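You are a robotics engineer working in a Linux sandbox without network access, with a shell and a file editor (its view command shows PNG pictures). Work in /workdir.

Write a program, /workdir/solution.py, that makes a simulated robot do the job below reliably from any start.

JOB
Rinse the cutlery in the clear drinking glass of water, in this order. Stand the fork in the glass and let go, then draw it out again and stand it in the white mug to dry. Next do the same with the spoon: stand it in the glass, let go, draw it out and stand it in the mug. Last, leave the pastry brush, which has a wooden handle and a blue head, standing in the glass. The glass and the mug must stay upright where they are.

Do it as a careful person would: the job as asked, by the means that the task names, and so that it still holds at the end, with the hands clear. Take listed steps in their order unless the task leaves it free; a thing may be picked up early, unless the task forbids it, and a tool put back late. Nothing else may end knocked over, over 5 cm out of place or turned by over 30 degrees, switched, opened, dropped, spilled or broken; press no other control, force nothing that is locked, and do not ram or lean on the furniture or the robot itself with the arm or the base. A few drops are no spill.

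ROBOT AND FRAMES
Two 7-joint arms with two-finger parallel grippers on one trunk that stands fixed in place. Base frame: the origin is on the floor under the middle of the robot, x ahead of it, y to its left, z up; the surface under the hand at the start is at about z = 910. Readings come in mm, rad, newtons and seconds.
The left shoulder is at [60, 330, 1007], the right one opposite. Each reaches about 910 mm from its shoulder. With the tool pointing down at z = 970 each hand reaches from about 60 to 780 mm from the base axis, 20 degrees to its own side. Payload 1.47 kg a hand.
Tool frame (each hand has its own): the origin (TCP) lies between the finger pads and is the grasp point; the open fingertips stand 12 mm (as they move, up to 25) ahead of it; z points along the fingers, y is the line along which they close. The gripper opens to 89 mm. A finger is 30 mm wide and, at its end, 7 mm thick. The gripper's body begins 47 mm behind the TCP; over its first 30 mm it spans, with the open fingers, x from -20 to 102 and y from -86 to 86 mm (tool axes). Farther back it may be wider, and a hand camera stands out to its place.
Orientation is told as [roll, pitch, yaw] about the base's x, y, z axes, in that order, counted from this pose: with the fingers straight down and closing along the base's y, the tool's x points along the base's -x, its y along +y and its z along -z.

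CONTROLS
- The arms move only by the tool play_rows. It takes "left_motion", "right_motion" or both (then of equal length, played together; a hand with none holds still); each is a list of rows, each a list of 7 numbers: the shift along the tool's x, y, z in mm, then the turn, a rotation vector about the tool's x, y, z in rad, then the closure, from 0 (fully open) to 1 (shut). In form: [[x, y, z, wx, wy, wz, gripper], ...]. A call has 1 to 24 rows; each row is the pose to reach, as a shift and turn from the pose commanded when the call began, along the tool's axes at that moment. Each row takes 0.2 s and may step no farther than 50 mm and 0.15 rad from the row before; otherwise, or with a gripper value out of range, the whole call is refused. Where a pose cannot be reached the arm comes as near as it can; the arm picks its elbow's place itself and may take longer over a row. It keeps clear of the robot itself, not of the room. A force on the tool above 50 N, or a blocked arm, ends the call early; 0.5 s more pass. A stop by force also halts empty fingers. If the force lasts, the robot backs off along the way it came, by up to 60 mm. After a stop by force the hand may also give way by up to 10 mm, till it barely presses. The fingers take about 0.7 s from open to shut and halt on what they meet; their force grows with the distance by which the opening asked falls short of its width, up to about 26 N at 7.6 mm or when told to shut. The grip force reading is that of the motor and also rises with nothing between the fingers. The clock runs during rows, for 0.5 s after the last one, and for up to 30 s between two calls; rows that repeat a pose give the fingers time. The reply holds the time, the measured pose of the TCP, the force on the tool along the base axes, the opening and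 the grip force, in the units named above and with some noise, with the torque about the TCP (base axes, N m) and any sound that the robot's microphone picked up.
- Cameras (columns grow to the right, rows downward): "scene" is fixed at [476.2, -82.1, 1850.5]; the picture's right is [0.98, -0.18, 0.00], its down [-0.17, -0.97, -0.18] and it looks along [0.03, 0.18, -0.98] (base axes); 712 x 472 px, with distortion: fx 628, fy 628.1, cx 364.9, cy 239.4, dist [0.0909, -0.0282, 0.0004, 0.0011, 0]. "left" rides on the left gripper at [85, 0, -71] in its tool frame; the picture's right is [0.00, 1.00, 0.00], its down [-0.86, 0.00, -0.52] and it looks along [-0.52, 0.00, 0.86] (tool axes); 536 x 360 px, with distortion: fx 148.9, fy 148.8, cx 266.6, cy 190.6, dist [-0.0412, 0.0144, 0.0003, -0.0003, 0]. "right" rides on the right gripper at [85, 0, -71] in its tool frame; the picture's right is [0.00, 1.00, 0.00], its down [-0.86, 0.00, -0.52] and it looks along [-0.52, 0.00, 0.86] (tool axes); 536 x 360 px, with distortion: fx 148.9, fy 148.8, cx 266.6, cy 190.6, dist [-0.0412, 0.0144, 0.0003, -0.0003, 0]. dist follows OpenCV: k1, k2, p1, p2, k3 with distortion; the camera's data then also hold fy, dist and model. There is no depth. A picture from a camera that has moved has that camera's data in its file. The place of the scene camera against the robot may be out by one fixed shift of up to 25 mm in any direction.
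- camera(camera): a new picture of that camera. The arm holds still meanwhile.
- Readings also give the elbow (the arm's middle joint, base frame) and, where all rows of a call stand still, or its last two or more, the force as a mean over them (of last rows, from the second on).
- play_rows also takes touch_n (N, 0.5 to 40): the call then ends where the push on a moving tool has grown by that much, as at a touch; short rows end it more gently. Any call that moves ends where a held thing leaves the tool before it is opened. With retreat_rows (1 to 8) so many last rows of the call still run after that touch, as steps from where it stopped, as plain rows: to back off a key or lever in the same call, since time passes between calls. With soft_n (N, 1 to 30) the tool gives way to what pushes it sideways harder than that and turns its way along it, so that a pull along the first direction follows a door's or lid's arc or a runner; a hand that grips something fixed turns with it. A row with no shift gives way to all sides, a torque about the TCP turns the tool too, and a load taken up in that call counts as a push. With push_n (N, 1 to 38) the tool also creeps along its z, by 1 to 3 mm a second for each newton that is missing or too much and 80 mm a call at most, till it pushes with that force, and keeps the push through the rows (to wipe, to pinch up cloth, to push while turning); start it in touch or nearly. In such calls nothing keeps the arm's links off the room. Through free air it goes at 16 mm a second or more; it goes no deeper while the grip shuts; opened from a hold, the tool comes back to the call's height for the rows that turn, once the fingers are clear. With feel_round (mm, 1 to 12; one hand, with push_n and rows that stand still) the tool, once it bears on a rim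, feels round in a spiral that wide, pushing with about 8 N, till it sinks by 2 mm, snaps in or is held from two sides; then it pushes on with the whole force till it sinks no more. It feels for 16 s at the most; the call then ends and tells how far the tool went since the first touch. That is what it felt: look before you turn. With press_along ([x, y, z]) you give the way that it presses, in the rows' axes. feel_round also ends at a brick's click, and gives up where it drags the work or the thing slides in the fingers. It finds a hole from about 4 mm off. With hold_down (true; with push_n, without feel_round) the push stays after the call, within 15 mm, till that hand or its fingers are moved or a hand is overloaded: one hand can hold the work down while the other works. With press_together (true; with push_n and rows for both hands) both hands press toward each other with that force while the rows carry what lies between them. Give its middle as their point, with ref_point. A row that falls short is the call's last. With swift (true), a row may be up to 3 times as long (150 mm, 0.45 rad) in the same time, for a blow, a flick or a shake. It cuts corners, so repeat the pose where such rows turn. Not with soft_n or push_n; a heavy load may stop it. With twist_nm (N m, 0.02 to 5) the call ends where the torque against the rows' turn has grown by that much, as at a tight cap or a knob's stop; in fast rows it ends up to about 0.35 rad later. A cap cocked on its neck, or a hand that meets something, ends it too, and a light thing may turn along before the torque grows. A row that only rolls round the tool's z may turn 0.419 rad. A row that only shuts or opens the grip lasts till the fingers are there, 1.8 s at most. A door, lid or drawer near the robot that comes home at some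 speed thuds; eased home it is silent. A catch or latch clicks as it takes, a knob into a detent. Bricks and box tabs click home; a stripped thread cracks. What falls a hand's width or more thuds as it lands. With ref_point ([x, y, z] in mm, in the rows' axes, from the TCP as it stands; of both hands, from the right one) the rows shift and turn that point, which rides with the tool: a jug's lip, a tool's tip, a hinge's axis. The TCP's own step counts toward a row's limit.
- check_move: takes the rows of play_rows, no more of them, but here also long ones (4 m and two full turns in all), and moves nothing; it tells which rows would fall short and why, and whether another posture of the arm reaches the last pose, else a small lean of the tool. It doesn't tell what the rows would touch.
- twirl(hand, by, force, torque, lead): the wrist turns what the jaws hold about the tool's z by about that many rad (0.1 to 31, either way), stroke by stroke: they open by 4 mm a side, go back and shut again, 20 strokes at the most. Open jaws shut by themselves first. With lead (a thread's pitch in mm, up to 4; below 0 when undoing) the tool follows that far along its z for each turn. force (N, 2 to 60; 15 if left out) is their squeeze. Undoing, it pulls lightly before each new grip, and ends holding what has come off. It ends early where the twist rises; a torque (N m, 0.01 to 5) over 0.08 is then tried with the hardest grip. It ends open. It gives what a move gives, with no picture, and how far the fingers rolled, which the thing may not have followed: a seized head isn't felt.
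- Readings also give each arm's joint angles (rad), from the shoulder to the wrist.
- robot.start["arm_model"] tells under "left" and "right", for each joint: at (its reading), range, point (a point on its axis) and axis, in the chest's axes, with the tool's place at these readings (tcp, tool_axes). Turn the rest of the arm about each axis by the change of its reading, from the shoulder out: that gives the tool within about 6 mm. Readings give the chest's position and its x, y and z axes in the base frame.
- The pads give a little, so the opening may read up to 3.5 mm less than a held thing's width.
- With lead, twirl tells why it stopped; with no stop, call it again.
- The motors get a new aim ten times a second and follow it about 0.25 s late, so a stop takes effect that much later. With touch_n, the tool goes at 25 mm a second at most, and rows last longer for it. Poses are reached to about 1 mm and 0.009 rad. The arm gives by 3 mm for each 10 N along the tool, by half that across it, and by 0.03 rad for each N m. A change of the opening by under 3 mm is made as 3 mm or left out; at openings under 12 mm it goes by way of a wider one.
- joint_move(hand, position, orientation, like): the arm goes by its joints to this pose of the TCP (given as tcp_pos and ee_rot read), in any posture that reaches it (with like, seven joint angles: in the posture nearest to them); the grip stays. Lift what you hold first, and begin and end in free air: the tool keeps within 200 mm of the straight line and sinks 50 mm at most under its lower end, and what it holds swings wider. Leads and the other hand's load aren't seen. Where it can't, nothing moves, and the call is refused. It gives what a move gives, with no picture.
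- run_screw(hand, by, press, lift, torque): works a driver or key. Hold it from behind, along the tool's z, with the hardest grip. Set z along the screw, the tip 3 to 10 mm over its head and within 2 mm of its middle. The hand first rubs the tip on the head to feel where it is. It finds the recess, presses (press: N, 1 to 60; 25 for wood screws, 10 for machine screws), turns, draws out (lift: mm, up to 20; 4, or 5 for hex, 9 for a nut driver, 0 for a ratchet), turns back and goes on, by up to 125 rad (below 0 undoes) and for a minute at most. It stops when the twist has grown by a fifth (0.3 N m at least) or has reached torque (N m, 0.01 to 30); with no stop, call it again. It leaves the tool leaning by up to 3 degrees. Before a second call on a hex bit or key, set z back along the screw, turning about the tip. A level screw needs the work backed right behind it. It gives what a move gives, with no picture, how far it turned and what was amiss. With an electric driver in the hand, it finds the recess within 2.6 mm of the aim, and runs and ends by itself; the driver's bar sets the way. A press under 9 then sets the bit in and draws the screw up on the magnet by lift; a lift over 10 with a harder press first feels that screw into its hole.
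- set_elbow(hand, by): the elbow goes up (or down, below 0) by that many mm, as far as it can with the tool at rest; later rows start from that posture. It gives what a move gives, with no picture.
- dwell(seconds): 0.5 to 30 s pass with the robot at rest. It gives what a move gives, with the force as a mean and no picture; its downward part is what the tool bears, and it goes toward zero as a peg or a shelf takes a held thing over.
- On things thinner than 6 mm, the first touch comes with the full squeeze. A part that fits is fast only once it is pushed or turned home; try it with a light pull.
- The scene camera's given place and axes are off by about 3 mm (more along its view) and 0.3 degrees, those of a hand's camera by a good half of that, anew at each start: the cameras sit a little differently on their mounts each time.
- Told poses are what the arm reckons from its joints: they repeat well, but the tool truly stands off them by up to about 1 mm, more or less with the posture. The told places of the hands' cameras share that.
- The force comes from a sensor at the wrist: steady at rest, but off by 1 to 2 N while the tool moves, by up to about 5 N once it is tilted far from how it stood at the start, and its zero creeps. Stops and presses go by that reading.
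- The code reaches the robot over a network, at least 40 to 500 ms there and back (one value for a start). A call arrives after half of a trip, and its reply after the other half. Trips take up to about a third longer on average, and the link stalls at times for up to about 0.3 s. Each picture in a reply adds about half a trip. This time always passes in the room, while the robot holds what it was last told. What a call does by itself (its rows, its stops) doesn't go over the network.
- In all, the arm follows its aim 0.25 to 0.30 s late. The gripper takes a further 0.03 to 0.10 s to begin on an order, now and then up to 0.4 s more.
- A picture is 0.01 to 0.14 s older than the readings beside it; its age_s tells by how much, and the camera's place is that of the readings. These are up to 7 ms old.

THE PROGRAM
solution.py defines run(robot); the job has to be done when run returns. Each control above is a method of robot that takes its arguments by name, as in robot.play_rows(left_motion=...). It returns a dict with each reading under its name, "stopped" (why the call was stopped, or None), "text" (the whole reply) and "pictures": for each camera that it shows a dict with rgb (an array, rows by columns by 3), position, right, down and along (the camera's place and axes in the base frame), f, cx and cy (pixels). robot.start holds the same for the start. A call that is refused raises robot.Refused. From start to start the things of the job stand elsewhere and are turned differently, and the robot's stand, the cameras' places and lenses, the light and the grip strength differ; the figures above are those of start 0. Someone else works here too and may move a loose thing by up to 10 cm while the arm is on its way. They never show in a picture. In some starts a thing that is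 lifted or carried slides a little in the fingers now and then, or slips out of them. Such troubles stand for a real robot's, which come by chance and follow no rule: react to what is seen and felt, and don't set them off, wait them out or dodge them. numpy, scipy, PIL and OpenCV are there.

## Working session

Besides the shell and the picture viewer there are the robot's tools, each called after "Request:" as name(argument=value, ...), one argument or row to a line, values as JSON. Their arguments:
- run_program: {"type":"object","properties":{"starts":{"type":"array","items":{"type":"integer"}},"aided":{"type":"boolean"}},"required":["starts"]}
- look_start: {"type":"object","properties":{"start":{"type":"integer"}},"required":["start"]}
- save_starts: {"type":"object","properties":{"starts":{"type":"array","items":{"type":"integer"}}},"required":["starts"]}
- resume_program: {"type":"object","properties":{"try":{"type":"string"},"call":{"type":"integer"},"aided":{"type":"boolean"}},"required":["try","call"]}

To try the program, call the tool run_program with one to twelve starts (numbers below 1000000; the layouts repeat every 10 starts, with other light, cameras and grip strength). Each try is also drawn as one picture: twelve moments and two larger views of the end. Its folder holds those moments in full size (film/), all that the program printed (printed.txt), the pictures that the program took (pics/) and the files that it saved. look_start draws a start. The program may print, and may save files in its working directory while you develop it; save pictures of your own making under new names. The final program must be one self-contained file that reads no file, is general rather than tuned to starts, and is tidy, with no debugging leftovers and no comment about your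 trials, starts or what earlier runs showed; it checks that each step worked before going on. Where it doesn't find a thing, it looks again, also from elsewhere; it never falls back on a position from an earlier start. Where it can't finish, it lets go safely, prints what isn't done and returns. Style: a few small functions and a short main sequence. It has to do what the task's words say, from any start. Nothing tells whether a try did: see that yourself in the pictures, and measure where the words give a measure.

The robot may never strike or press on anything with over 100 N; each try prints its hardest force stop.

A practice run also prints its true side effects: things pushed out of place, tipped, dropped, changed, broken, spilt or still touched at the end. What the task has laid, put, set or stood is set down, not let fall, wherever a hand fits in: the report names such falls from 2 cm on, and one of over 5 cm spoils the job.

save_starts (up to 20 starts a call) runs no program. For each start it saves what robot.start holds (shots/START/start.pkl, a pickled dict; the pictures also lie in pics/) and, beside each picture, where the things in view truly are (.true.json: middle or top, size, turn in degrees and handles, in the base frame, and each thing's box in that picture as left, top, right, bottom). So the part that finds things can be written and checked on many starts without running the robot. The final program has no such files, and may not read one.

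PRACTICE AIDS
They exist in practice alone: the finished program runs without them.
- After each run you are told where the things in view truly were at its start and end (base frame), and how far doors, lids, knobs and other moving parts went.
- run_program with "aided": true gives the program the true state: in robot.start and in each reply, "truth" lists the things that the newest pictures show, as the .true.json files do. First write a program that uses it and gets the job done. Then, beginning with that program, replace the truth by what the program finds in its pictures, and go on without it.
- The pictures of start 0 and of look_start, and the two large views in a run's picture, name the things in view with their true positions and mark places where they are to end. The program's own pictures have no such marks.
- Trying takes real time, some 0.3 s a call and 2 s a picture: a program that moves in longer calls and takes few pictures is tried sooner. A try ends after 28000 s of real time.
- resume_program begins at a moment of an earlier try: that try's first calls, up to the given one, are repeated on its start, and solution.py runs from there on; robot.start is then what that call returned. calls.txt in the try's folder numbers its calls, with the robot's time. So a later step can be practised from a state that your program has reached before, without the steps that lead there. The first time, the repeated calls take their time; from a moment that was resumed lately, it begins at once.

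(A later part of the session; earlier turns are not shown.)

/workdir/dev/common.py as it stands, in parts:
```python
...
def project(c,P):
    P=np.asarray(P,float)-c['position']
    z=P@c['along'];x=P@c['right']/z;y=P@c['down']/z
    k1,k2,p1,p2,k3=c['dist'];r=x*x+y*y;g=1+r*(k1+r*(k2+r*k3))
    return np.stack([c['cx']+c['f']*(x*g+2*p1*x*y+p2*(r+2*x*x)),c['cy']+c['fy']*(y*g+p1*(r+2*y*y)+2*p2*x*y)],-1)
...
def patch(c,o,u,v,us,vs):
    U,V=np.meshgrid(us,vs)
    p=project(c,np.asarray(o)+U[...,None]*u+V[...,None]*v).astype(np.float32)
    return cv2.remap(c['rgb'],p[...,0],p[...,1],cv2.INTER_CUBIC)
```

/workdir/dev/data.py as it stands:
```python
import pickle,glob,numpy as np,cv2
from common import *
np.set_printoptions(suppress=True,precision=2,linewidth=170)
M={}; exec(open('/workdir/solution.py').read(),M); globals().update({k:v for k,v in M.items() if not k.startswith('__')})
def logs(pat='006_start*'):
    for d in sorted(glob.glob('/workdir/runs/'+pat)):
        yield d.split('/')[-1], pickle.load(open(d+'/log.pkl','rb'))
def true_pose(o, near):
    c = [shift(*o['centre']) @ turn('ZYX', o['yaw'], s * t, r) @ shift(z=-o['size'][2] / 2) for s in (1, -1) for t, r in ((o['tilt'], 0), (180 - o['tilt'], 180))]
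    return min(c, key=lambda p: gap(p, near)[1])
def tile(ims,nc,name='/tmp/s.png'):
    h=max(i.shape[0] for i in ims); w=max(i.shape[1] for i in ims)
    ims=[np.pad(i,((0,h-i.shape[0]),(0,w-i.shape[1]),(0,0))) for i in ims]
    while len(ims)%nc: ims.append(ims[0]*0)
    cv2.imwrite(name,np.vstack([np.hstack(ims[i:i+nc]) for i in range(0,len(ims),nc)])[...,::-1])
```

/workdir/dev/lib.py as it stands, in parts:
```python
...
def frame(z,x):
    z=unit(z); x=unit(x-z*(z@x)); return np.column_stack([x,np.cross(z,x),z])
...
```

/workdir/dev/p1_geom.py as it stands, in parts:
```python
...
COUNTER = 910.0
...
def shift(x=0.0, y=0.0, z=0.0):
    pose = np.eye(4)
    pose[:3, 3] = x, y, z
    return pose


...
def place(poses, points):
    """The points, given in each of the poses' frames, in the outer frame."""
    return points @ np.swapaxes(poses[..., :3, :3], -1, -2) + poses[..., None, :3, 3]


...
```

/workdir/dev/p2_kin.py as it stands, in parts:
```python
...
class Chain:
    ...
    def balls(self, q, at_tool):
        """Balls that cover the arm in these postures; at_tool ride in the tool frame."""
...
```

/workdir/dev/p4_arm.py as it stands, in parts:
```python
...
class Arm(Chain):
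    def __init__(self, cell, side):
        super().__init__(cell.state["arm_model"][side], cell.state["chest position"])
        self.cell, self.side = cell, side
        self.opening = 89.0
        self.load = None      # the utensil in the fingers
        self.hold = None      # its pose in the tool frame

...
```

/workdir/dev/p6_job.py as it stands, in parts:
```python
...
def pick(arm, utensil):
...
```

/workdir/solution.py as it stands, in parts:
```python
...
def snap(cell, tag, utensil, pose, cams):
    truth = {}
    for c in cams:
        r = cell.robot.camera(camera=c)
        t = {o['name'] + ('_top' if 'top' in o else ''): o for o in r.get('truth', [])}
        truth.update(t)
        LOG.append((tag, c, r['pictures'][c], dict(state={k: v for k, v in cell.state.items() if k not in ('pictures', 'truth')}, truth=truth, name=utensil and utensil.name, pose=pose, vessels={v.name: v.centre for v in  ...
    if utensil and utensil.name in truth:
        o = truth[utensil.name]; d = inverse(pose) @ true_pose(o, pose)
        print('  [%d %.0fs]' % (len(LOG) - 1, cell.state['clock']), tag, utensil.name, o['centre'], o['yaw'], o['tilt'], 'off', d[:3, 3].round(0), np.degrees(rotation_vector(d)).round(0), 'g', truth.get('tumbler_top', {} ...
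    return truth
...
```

View /tmp/s.png

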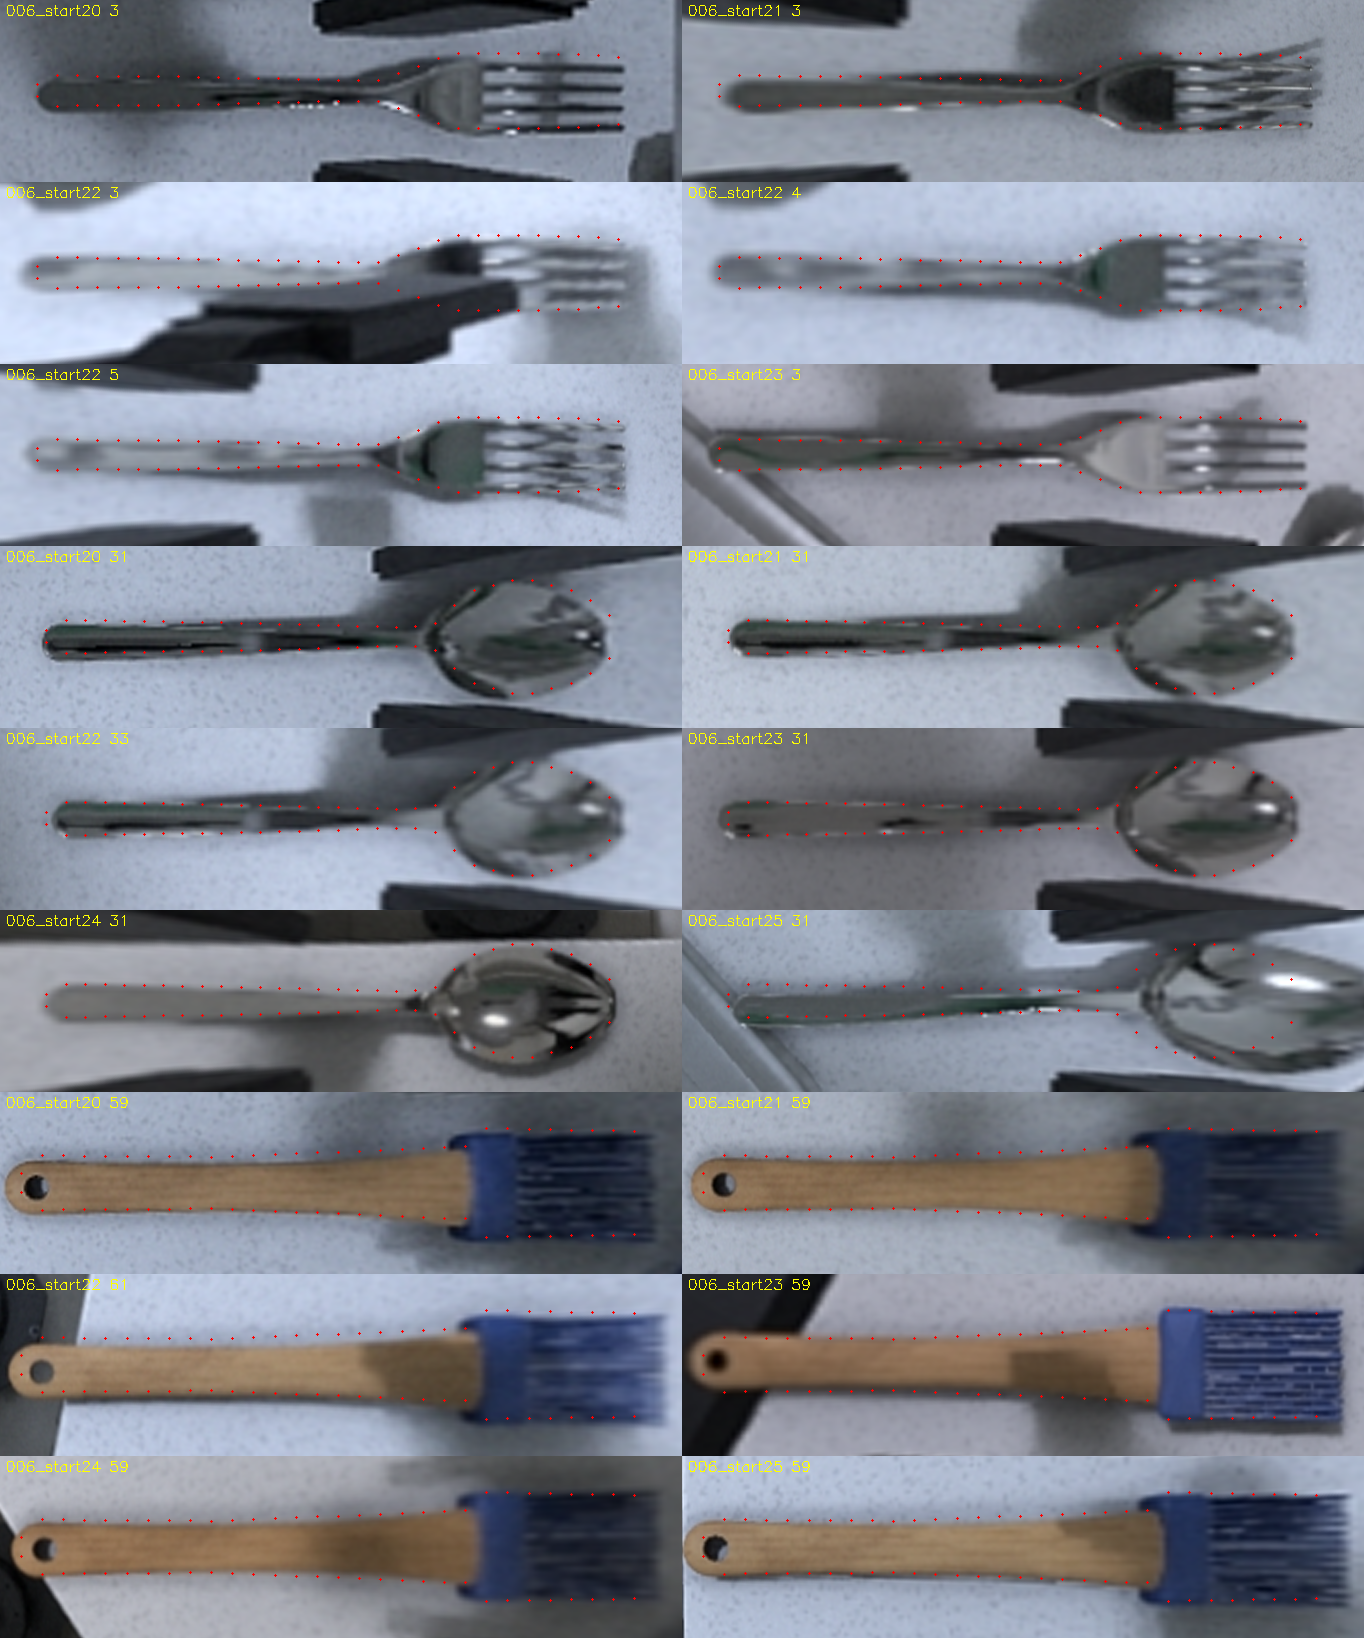

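```bash
cd /workdir/dev; cat > p3_things.py <<'EOF'


# ---------------------------------------------------------------- the things

def strokes(line, weights):
    """Rows (start, end, weights) that trace a line; weights are for any edge, a rise in brightness, warm colour."""
    return np.c_[line[:-1], line[1:], np.tile(weights, (len(line) - 1, 1))]


class Utensil:
    """Own frame: x runs from the handle to the head, z = 0 is the top that it lies on."""

    def __init__(self, name, neck, thickness, stations):
        self.name, self.neck = name, neck
        stations = np.array(stations, float)
        self.along = np.linspace(stations[0, 0], stations[-1, 0], 60)
        self.half, self.edge, keel = (np.interp(self.along, stations[:, 0], stations[:, k]) for k in (1, 2, 3))
        corners = [self.line(side * self.half, self.edge + face * thickness / 2) for side in (-1, 1) for face in (-1, 1)]
        self.sections = np.stack(corners + [self.line(0, keel - thickness / 2)], 1)
        self.spine = self.line(0, self.edge)
        self.balls = np.c_[self.spine, self.half + 4][np.linspace(2, 57, 11).astype(int)]
        self.marks = np.zeros((0, 9))
        self.pose = None      # in the base frame, while no hand holds it
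        self.vessel = None    # the vessel that it stands in

    def line(self, y, z):
        return np.stack(np.broadcast_arrays(self.along, y, z), 1)

    def at(self, along):
        return np.array([along, 0, np.interp(along, self.along, self.edge)])

    def width(self, along):
        return 2 * np.interp(along, self.along, self.half)

    def balls_at(self, pose):
        return np.c_[place(pose, self.balls[:, :3]), self.balls[:, 3]]

    def outline(self, eye):
        """Strokes of its silhouette and marks, seen from a point of its own frame."""
        across = np.cross(np.gradient(self.spine, axis=0), self.spine - eye)
        reach = (self.sections * across[:, None]).sum(2)
        one, other = (self.sections[np.arange(60), pick(reach, 1)] for pick in (np.argmin, np.argmax))
        return np.vstack([strokes(np.vstack([one[::-1], other]), (1, 0, 0)), self.marks])


class Vessel:
    """Own frame: the base frame, shifted to the vessel's axis."""

    def __init__(self, name, floor, bores, rim, rings):
        self.name, self.bores = name, bores
        self.floor, self.rim = COUNTER + floor, COUNTER + rim
        circle = np.exp(2j * np.pi * np.arange(61) / 60)
        self.rings = np.vstack([strokes(np.c_[radius * circle.real, radius * circle.imag, np.full(61, self.rim)], weights)
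                                for radius, weights in rings])
        self.centre = None

    def bore(self, z):
        return np.interp(z, (self.floor, self.rim), self.bores)

    def outline(self, eye):
        return self.rings


def make_things():
    """Stations of a utensil: place along it, half width, height of the edge and of the keel."""
    fork = Utensil("fork", -5, 2.4, [
        (-97.5, 2, 1.2, 1.2), (-94, 4.5, 1.4, 1.4), (-88, 5, 2, 2), (-50, 4.6, 6, 6), (-10, 3.4, 10, 10), (10, 2.8, 11, 11),
        (18, 3.2, 10, 10), (26, 6.5, 8, 8), (36, 10.8, 4.5, 4.5), (45, 12, 2, 2), (53, 12.2, 1.2, 1.2), (65, 12, 3.5, 3.5),
        (80, 11.6, 10.5, 10.5), (97.5, 11, 21, 21)])
    spoon = Utensil("spoon", 5, 2.2, [
        (-94.5, 2, 1.2, 1.2), (-91, 5, 1.5, 1.5), (-85, 5.5, 2.2, 2.2), (-26, 4.4, 11, 11), (10, 3.1, 16, 16), (22, 2.7, 17, 17),
        (31, 2.8, 15, 15), (34, 6, 13.5, 11), (38, 11.5, 12.5, 6.5), (48, 17, 12, 2.5), (62, 19.3, 12.5, 1), (78, 15.7, 13.5, 4),
        (89, 9, 14.5, 9), (94.5, 2, 15, 15)])
    brush = Utensil("pastry brush", 0, 9, [
        (-103, 3, 5, 5), (-100, 7, 5, 5), (-94, 8.7, 5, 5), (-30, 8.3, 5, 5), (10, 9.5, 5, 5), (45, 12, 5, 5), (47, 18, 5.5, 5.5),
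        (103, 16.5, 5.5, 5.5)])
    fork.marks = np.vstack([strokes(fork.line(y, fork.edge)[46:], (0.5, 0, 0)) for y in (-9, -4.7, -2.3, 2.3, 4.7, 9)])
    brush.marks = np.vstack([strokes(brush.spine[4:42], (0, 0, 1.5)), strokes(brush.spine[45:58], (0, 0, -3))])
    glass = Vessel("glass", 12, (31, 37), 92, [(37, (0, -1, 0)), (40.5, (0, 1, 0))])
    mug = Vessel("mug", 7, (34, 35), 95, [(34.5, (0, 1, 0)), (39.5, (0.6, 0, 0))])
    return fork, spoon, brush, glass, mug
EOF
cat > p3b_view.py <<'EOF'


# ---------------------------------------------------------------- matching outlines in pictures

class View:
    """A picture, turned into maps of edge direction, brightness slope and warmth of colour."""

    def __init__(self, picture):
        self.lens = picture
        self.eye = np.array(picture["position"], float)
        self.frame = np.eye(4)
        self.frame[:3] = np.array([picture[axis] for axis in ("right", "down", "along")]) @ shift(*-self.eye)[:3]
        rgb = cv2.GaussianBlur(picture["rgb"].astype(np.float32), (0, 0), 0.7)
        slope = cv2.Scharr(rgb, -1, 1, 0) + 1j * cv2.Scharr(rgb, -1, 0, 1)
        power = (np.abs(slope) ** 2).mean(2)
        power += GRAIN * np.quantile(power, 0.3) + 1
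        edge, rise = (slope ** 2).mean(2) / power, slope.mean(2) / np.sqrt(power)
        warmth = np.log((rgb[..., 0] + 8) / (rgb[..., 2] + 8))
        warmth = np.tanh((warmth - np.median(warmth)) / 0.4)
        self.maps = {0: np.dstack([edge.real, edge.imag, rise.real, rise.imag, warmth]).astype(np.float32)}

    def pixels(self, poses, points):
        """Where the points of each pose show, as column + 1j * row."""
        x, y, z = np.moveaxis(place(np.float32(self.frame @ poses), np.float32(points)), -1, 0)
        k1, k2, p1, p2, k3 = (float(k) for k in self.lens["dist"])
        x, y = (np.clip(v / np.maximum(z, 1), -3, 3) for v in (x, y))
        r = np.minimum(x * x + y * y, 6)
        bulge = 1 + r * (k1 + r * (k2 + r * k3)) + 2 * (p1 * y + p2 * x)
        return self.lens["cx"] + self.lens["f"] * (x * bulge + p2 * r) + 1j * (self.lens["cy"] + self.lens["fy"] * (y * bulge + p1 * r))

    def match(self, outline, poses, blur):
        """Summed evidence for the outline at each pose, and the most that there could be."""
        depth = max((self.frame @ poses[len(poses) // 2] @ np.r_[outline[:, :3].mean(0), 1])[2], 100)
        blur = round(2 * blur * self.lens["f"] / depth) / 2
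        if blur not in self.maps:
            self.maps[blur] = cv2.GaussianBlur(self.maps[0], (0, 0), blur)
        start, end = self.pixels(poses, outline[:, :3]), self.pixels(poses, outline[:, 3:6])
        middle, length = np.complex64(start + end) / 2, np.abs(end - start) + 1e-6
        normal = 1j * (end - start) / length
        seen = cv2.remap(self.maps[blur], middle.real.copy(), middle.imag.copy(), cv2.INTER_LINEAR)
        edge = seen[..., 0] * (normal ** 2).real + seen[..., 1] * (normal ** 2).imag
        rise = seen[..., 2] * normal.real + seen[..., 3] * normal.imag
        length = np.minimum(length, 2.5)
        return sum((length * clue) @ outline[:, 6 + k] for k, clue in enumerate((edge, rise, seen[..., 4]))), length @ np.abs(outline[:, 6:]).sum(1)


GRAIN = 12
EOF
cat > build.sh <<'EOF'
cd /workdir/dev; cat p1_geom.py p2_kin.py p3_things.py p3b_view.py p4_arm.py ${1:-p5_aided.py} p6_job.py > ../solution.py
EOF
sh build.sh
cat > rims.py <<'EOF'
from data import *
# radial brightness profile and look of the rims
T=make_things(); ims=[]; prof={'tumbler_top':[], 'mug_top':[]}
rng=np.random.default_rng(1); items=[]
for d,log in logs():
    for i,(tag,cam,c,m) in enumerate(log):
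        for n,z in(('tumbler_top',1002),('mug_top',1005)):
            if n in m['truth']:
                o=np.r_[m['truth'][n]['top'][:2],z]; v=o-c['position']
                p=project(c,o)
                if v@c['along']>50 and 40<p[0]<c['rgb'].shape[1]-40 and 30<p[1]<(440 if cam=='scene' else 215): items.append((n,d,i,cam,c,o))
for n in prof:
    it=[x for x in items if x[0]==n]; print(n,len(it))
    for k in rng.permutation(len(it))[:45]:
        _,d,i,cam,c,o=it[k]; r=np.arange(-75,75,1.)
        im=patch(c,o,np.array([0,-1,0.]),np.array([-1,0,0.]),r,r).copy(); cv2.putText(im,f'{d[-2:]} {i} {cam[0]}',(2,12),0,.4,(255,255,0)); ims.append(im)
tile(ims,10)
EOF
python rims.py
```

```text
tumbler_top 313
mug_top 221
```

View /tmp/s.png

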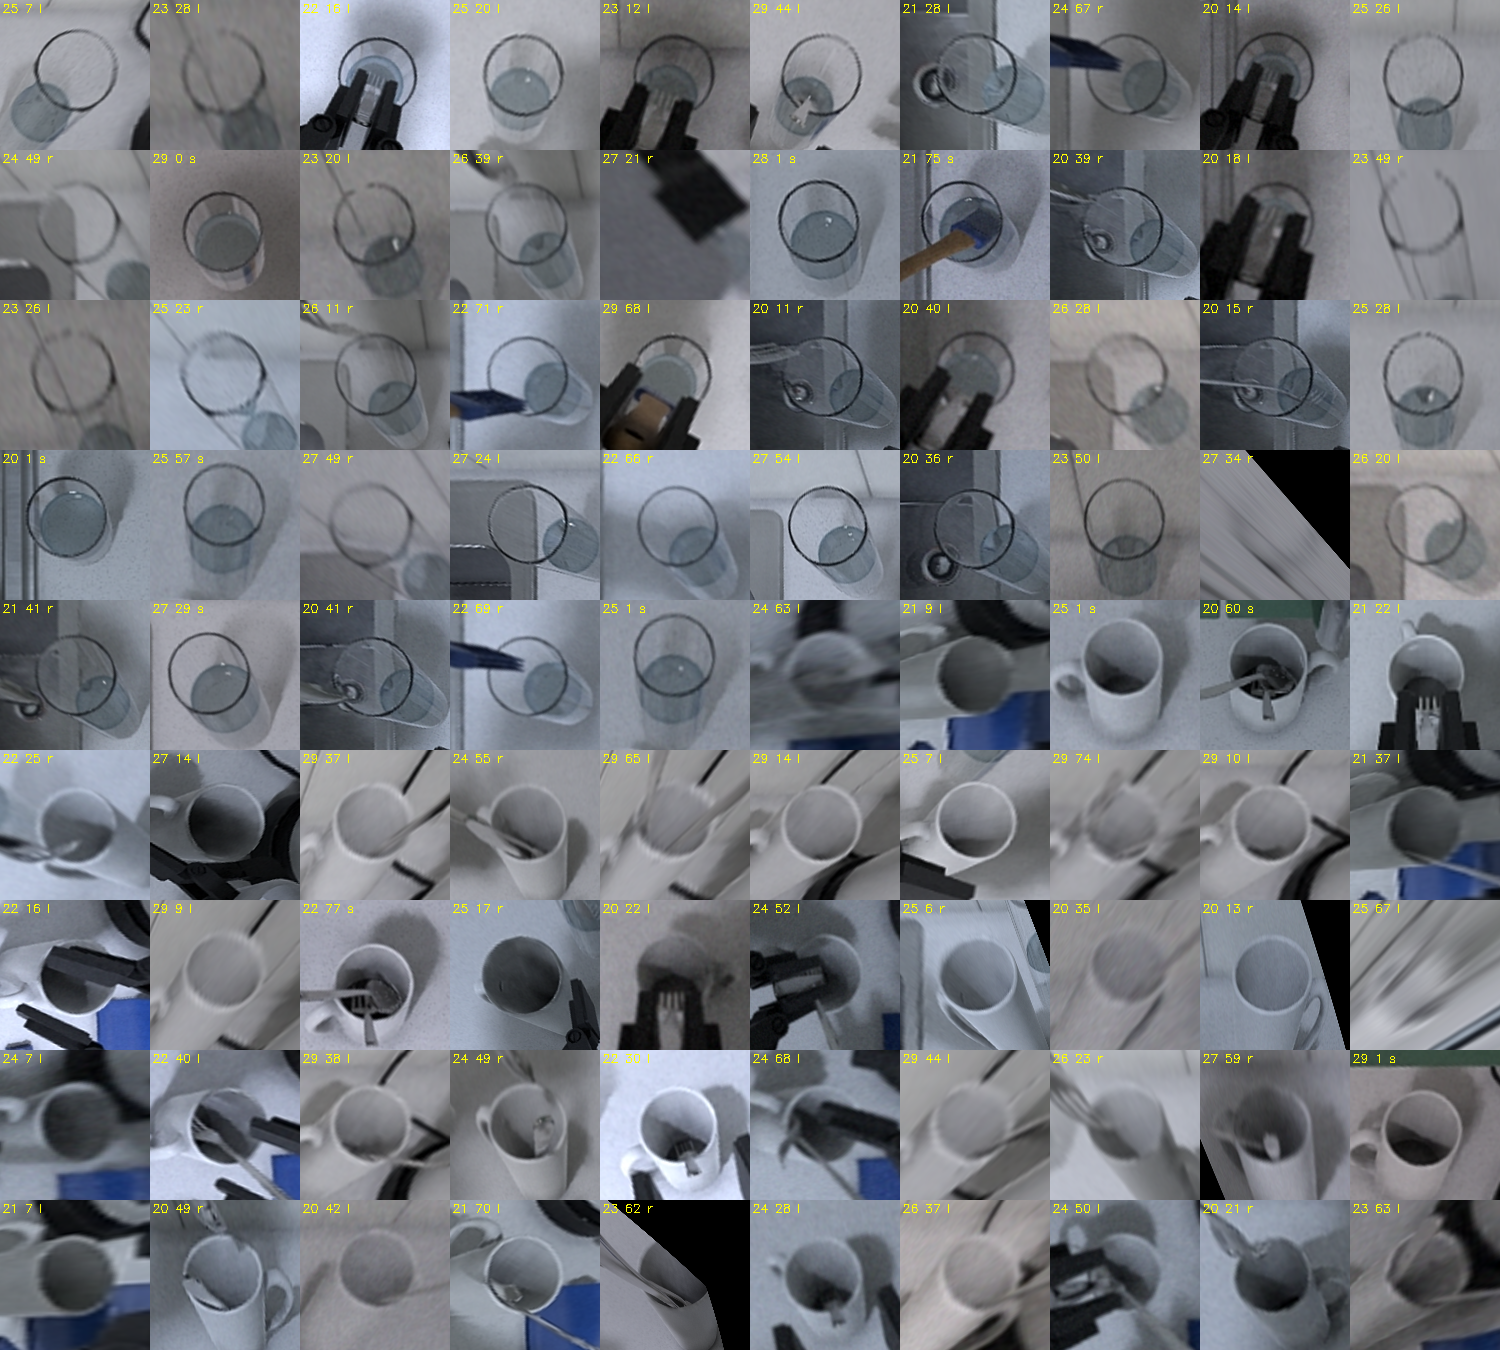

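```bash
cd /workdir/dev; wc -l *.py build.sh; cat build.sh; cat p1_geom.py p2_kin.py
```

```text
   27 a1.py
   25 a2.py
   26 a3.py
   21 common.py
   10 crop.py
   15 data.py
   18 e1.py
   23 e2.py
   35 e3.py
   25 fake.py
   19 heads.py
   59 lib.py
   15 ov.py
   16 ov2.py
   64 p1_geom.py
   90 p2_kin.py
   81 p3_things.py
   47 p3b_view.py
  181 p4_arm.py
   35 p5_aided.py
  260 p6_job.py
   31 p7_test.py
   17 rims.py
   19 shape.py
   19 shape2.py
   10 sheet.py
    1 build.sh
 1189 total
cd /workdir/dev; cat p1_geom.py p2_kin.py p3_things.py p3b_view.py p4_arm.py ${1:-p5_aided.py} p6_job.py > ../solution.py
import itertools

import cv2
import numpy as np
from scipy.spatial.transform import Rotation

COUNTER = 910.0
UP = np.array([0.0, 0.0, 1.0])
TOOL_DOWN = np.diag([-1.0, 1.0, -1.0, 1.0])


class Trouble(Exception):
    """A step did not work."""


# ---------------------------------------------------------------- poses (4 x 4, mm)

def shift(x=0.0, y=0.0, z=0.0):
    pose = np.eye(4)
    pose[:3, 3] = x, y, z
    return pose


def turn(axes, *degrees):
    pose = np.eye(4)
    pose[:3, :3] = Rotation.from_euler(axes, np.squeeze(degrees), degrees=True).as_matrix()
    return pose


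def inverse(pose):
    return np.linalg.inv(pose)


def place(poses, points):
    """The points, given in each of the poses' frames, in the outer frame."""
    return points @ np.swapaxes(poses[..., :3, :3], -1, -2) + poses[..., None, :3, 3]


def rotation_vector(matrices):
    return Rotation.from_matrix(matrices[..., :3, :3]).as_rotvec()


def between(a, b, share):
    """The pose at that share of the way from a to b."""
    pose = a + (b - a) * share
    step = rotation_vector(inverse(a) @ b) * share
    pose[..., :3, :3] = a[..., :3, :3] @ Rotation.from_rotvec(step).as_matrix()
    return pose


def gap(a, b):
    """Distance (mm) and angle (rad) between two poses."""
    step = inverse(a) @ b
    return np.linalg.norm(step[:3, 3]), np.linalg.norm(rotation_vector(step))


def aimed(point, heading, pitch):
    """Tool pose with the fingers swung up from straight down toward a heading, camera on top."""
    return shift(*point) @ turn("ZY", heading + 180, pitch) @ TOOL_DOWN


def bearing(vector):
    return np.degrees(np.arctan2(vector[1], vector[0]))


# ---------------------------------------------------------------- arm model

def hand_balls(opening):
    """Balls (x, y, z, radius) that cover the gripper, in the tool frame."""
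    half = opening / 2
    balls = [(-45, 0, -100, 24), (88, 0, -82, 24), (58, 0, -107, 12)]
    balls += [(0, 0, z, 45) for z in (-170, -215, -262)]
    for side in (-1, 1):
        balls += [(x, side * (half + 4), z, 8) for x in (-8, 8) for z in (17, 2, -13)]
        balls += [(0, side * (half + 16), -30, 15), (0, side * (39 + 0.75 * half), -45 - half / 2, 15)]
        balls += [(0, side * 23, z, radius) for z, radius in ((-70, 30), (-100, 32), (-130, 35))]
    return np.array(balls, float)


class Chain:
    """Kinematics of one arm, for many postures at once."""

    def __init__(self, model, chest):
        self.at = np.array(model["at"])
        self.low, self.high = np.array(model["range"]).T
        self.points = np.array(model["point"]) + chest
        self.axes = np.array(model["axis"]) / np.linalg.norm(model["axis"], axis=1)[:, None]
        self.tool = shift(*np.add(model["tcp"], chest))
        self.tool[:3, :3] = Rotation.from_matrix(np.transpose(model["tool_axes"])).as_matrix()
        self.twists = np.zeros((7, 4, 4))
        self.twists[:, :3, :3] = np.cross(np.eye(3), self.axes[:, None])
        self.twists[:, :3, 3] = np.cross(self.points, self.axes)
        shoulder, top, elbow, wrist = self.points[[0, 2, 3, 5]]
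        upper, fore = top - shoulder, self.axes[4] * ((wrist - elbow) @ self.axes[4])
        out_elbow, out_wrist = np.sign(shoulder[1]) * self.axes[[3, 5]]
        cover = [(1, shoulder, 80), (1, shoulder + 0.45 * upper, 65), (2, shoulder + 0.75 * upper + 50 * out_elbow, 65),
                 (2, elbow + 95 * out_elbow, 62), (3, elbow + 15 * out_elbow, 65), (3, wrist - 0.8 * fore, 65),
                 (3, wrist - 0.8 * fore + 85 * out_elbow, 55),
                 (4, wrist - 0.52 * fore + 15 * out_wrist, 58), (4, wrist - 0.26 * fore + 70 * out_wrist, 50),
                 (4, wrist + 65 * out_wrist, 55), (5, wrist, 56)]
        self.cover_links, self.cover_points, self.cover_radii = (np.array(column) for column in zip(*cover))

    def links(self, q):
        angle = (q - self.at)[..., None, None]
        steps = np.eye(4) + np.sin(angle) * self.twists + (1 - np.cos(angle)) * (self.twists @ self.twists)
        return np.stack(list(itertools.accumulate(np.moveaxis(steps, -3, 0), np.matmul)), -3)

    def pose(self, q):
        return self.links(q)[..., 6, :, :] @ self.tool

    def solve(self, goals, q, rounds):
        """Move the postures onto the goal poses by least joint motion; also tells what is left."""
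        for _ in range(rounds):
            links = self.links(q)
            tool = links[:, 6] @ self.tool
            miss = np.c_[goals[:, :3, 3] - tool[:, :3, 3], 200 * rotation_vector(goals @ inverse(tool))]
            axes = (links[..., :3, :3] @ self.axes[..., None])[..., 0]
            levers = tool[:, None, :3, 3] - place(links, self.points[:, None])[:, :, 0]
            effect = np.concatenate([np.cross(axes, levers), 200 * axes], 2)
            damped = effect.swapaxes(1, 2) @ effect + 100 * np.eye(6)
            step = (effect @ np.linalg.solve(damped, miss[..., None]))[..., 0]
            q = q + step / np.maximum(1, np.abs(step).max(1, keepdims=True) / 0.4)
        return q, np.linalg.norm(miss, axis=1)

    def first_guess(self, goals, swivel):
        """Elbow-up postures that face the goals, with the hand rolled about right."""
        q = np.tile([0.0, 0.1, 0.0, 1.5, 0.0, 1.2, 0.0], (len(goals), 1))
        wrist = place(goals, np.array([[0, 0, -240.0]]))[:, 0] - self.points[0]
        q[:, 0] = np.arctan2(wrist[:, 1], wrist[:, 0]) * self.axes[0, 2] - swivel
        q[:, 2] = swivel
        left = inverse(self.pose(q)) @ goals
        roll = np.arctan2(left[:, 1, 0] - left[:, 0, 1], left[:, 0, 0] + left[:, 1, 1])
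        q[:, 6] = roll * np.sign(self.axes[6] @ self.tool[:3, 2])
        return q

    def follow(self, ways, swivel):
        """Postures along each way (a row of poses) and whether the way can be followed."""
        q, miss = self.solve(ways[:, 0], self.first_guess(ways[:, 0], swivel), 25)
        q[:, 6] = (q[:, 6] + np.pi) % (2 * np.pi) - np.pi
        postures, fine = [q], miss < 1
        for k, share in itertools.product(range(1, ways.shape[1]), (1 / 3, 2 / 3, 1)):
            q, miss = self.solve(between(ways[:, k - 1], ways[:, k], share), q, 5)
            fine &= (miss < 1) & (np.abs(q - postures[-1]).max(1) < 0.7)
            postures.append(q)
        return np.stack(postures, 1), fine

    def balls(self, q, at_tool):
        """Balls that cover the arm in these postures; at_tool ride in the tool frame."""
        links = self.links(q)
        centres = np.concatenate([place(links[..., self.cover_links, :, :], self.cover_points[:, None])[..., 0, :],
                                  place(links[..., 6, :, :] @ self.tool, at_tool[:, :3])], -2)
        radii = np.r_[self.cover_radii, at_tool[:, 3]]
        return np.concatenate([centres, np.broadcast_to(radii[:, None], centres.shape[:-1] + (1,))], -1)
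```

```bash
cd /workdir/dev; cat p3_things.py p3b_view.py
```

```text
# ---------------------------------------------------------------- the things

def strokes(line, weights):
    """Rows (start, end, weights) that trace a line; weights are for any edge, a rise in brightness, warm colour."""
    return np.c_[line[:-1], line[1:], np.tile(weights, (len(line) - 1, 1))]


class Utensil:
    """Own frame: x runs from the handle to the head, z = 0 is the top that it lies on."""

    def __init__(self, name, neck, thickness, stations):
        self.name, self.neck = name, neck
        stations = np.array(stations, float)
        self.along = np.linspace(stations[0, 0], stations[-1, 0], 60)
        self.half, self.edge, keel = (np.interp(self.along, stations[:, 0], stations[:, k]) for k in (1, 2, 3))
        corners = [self.line(side * self.half, self.edge + face * thickness / 2) for side in (-1, 1) for face in (-1, 1)]
        self.sections = np.stack(corners + [self.line(0, keel - thickness / 2)], 1)
        self.spine = self.line(0, self.edge)
        self.balls = np.c_[self.spine, self.half + 4][np.linspace(2, 57, 11).astype(int)]
        self.marks = np.zeros((0, 9))
        self.pose = None      # in the base frame, while no hand holds it
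        self.vessel = None    # the vessel that it stands in

    def line(self, y, z):
        return np.stack(np.broadcast_arrays(self.along, y, z), 1)

    def at(self, along):
        return np.array([along, 0, np.interp(along, self.along, self.edge)])

    def width(self, along):
        return 2 * np.interp(along, self.along, self.half)

    def balls_at(self, pose):
        return np.c_[place(pose, self.balls[:, :3]), self.balls[:, 3]]

    def outline(self, eye):
        """Strokes of its silhouette and marks, seen from a point of its own frame."""
        across = np.cross(np.gradient(self.spine, axis=0), self.spine - eye)
        reach = (self.sections * across[:, None]).sum(2)
        one, other = (self.sections[np.arange(60), pick(reach, 1)] for pick in (np.argmin, np.argmax))
        return np.vstack([strokes(np.vstack([one[::-1], other]), (1, 0, 0)), self.marks])


class Vessel:
    """Own frame: the base frame, shifted to the vessel's axis."""

    def __init__(self, name, floor, bores, rim, rings):
        self.name, self.bores = name, bores
        self.floor, self.rim = COUNTER + floor, COUNTER + rim
        circle = np.exp(2j * np.pi * np.arange(61) / 60)
        self.rings = np.vstack([strokes(np.c_[radius * circle.real, radius * circle.imag, np.full(61, self.rim)], weights)
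                                for radius, weights in rings])
        self.centre = None

    def bore(self, z):
        return np.interp(z, (self.floor, self.rim), self.bores)

    def outline(self, eye):
        return self.rings


def make_things():
    """Stations of a utensil: place along it, half width, height of the edge and of the keel."""
    fork = Utensil("fork", -5, 2.4, [
        (-97.5, 2, 1.2, 1.2), (-94, 4.5, 1.4, 1.4), (-88, 5, 2, 2), (-50, 4.6, 6, 6), (-10, 3.4, 10, 10), (10, 2.8, 11, 11),
        (18, 3.2, 10, 10), (26, 6.5, 8, 8), (36, 10.8, 4.5, 4.5), (45, 12, 2, 2), (53, 12.2, 1.2, 1.2), (65, 12, 3.5, 3.5),
        (80, 11.6, 10.5, 10.5), (97.5, 11, 21, 21)])
    spoon = Utensil("spoon", 5, 2.2, [
        (-94.5, 2, 1.2, 1.2), (-91, 5, 1.5, 1.5), (-85, 5.5, 2.2, 2.2), (-26, 4.4, 11, 11), (10, 3.1, 16, 16), (22, 2.7, 17, 17),
        (31, 2.8, 15, 15), (34, 6, 13.5, 11), (38, 11.5, 12.5, 6.5), (48, 17, 12, 2.5), (62, 19.3, 12.5, 1), (78, 15.7, 13.5, 4),
        (89, 9, 14.5, 9), (94.5, 2, 15, 15)])
    brush = Utensil("pastry brush", 0, 9, [
        (-103, 3, 5, 5), (-100, 7, 5, 5), (-94, 8.7, 5, 5), (-30, 8.3, 5, 5), (10, 9.5, 5, 5), (45, 12, 5, 5), (47, 18, 5.5, 5.5),
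        (103, 16.5, 5.5, 5.5)])
    fork.marks = np.vstack([strokes(fork.line(y, fork.edge)[46:], (0.5, 0, 0)) for y in (-9, -4.7, -2.3, 2.3, 4.7, 9)])
    brush.marks = np.vstack([strokes(brush.spine[4:42], (0, 0, 1.5)), strokes(brush.spine[45:58], (0, 0, -3))])
    glass = Vessel("glass", 12, (31, 37), 92, [(37, (0, -1, 0)), (40.5, (0, 1, 0))])
    mug = Vessel("mug", 7, (34, 35), 95, [(34.5, (0, 1, 0)), (39.5, (0.6, 0, 0))])
    return fork, spoon, brush, glass, mug


# ---------------------------------------------------------------- matching outlines in pictures

class View:
    """A picture, turned into maps of edge direction, brightness slope and warmth of colour."""

    def __init__(self, picture):
        self.lens = picture
        self.eye = np.array(picture["position"], float)
        self.frame = np.eye(4)
        self.frame[:3] = np.array([picture[axis] for axis in ("right", "down", "along")]) @ shift(*-self.eye)[:3]
        rgb = cv2.GaussianBlur(picture["rgb"].astype(np.float32), (0, 0), 0.7)
        slope = cv2.Scharr(rgb, -1, 1, 0) + 1j * cv2.Scharr(rgb, -1, 0, 1)
        power = (np.abs(slope) ** 2).mean(2)
        power += GRAIN * np.quantile(power, 0.3) + 1
        edge, rise = (slope ** 2).mean(2) / power, slope.mean(2) / np.sqrt(power)
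        warmth = np.log((rgb[..., 0] + 8) / (rgb[..., 2] + 8))
        warmth = np.tanh((warmth - np.median(warmth)) / 0.4)
        self.maps = {0: np.dstack([edge.real, edge.imag, rise.real, rise.imag, warmth]).astype(np.float32)}

    def pixels(self, poses, points):
        """Where the points of each pose show, as column + 1j * row."""
        x, y, z = np.moveaxis(place(np.float32(self.frame @ poses), np.float32(points)), -1, 0)
        k1, k2, p1, p2, k3 = (float(k) for k in self.lens["dist"])
        x, y = (np.clip(v / np.maximum(z, 1), -3, 3) for v in (x, y))
        r = np.minimum(x * x + y * y, 6)
        bulge = 1 + r * (k1 + r * (k2 + r * k3)) + 2 * (p1 * y + p2 * x)
        return self.lens["cx"] + self.lens["f"] * (x * bulge + p2 * r) + 1j * (self.lens["cy"] + self.lens["fy"] * (y * bulge + p1 * r))

    def match(self, outline, poses, blur):
        """Summed evidence for the outline at each pose, and the most that there could be."""
        depth = max((self.frame @ poses[len(poses) // 2] @ np.r_[outline[:, :3].mean(0), 1])[2], 100)
        blur = round(2 * blur * self.lens["f"] / depth) / 2
        if blur not in self.maps:
            self.maps[blur] = cv2.GaussianBlur(self.maps[0], (0, 0), blur)
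        start, end = self.pixels(poses, outline[:, :3]), self.pixels(poses, outline[:, 3:6])
        middle, length = np.complex64(start + end) / 2, np.abs(end - start) + 1e-6
        normal = 1j * (end - start) / length
        seen = cv2.remap(self.maps[blur], middle.real.copy(), middle.imag.copy(), cv2.INTER_LINEAR)
        edge = seen[..., 0] * (normal ** 2).real + seen[..., 1] * (normal ** 2).imag
        rise = seen[..., 2] * normal.real + seen[..., 3] * normal.imag
        length = np.minimum(length, 2.5)
        return sum((length * clue) @ outline[:, 6 + k] for k, clue in enumerate((edge, rise, seen[..., 4]))), length @ np.abs(outline[:, 6:]).sum(1)


GRAIN = 12
```

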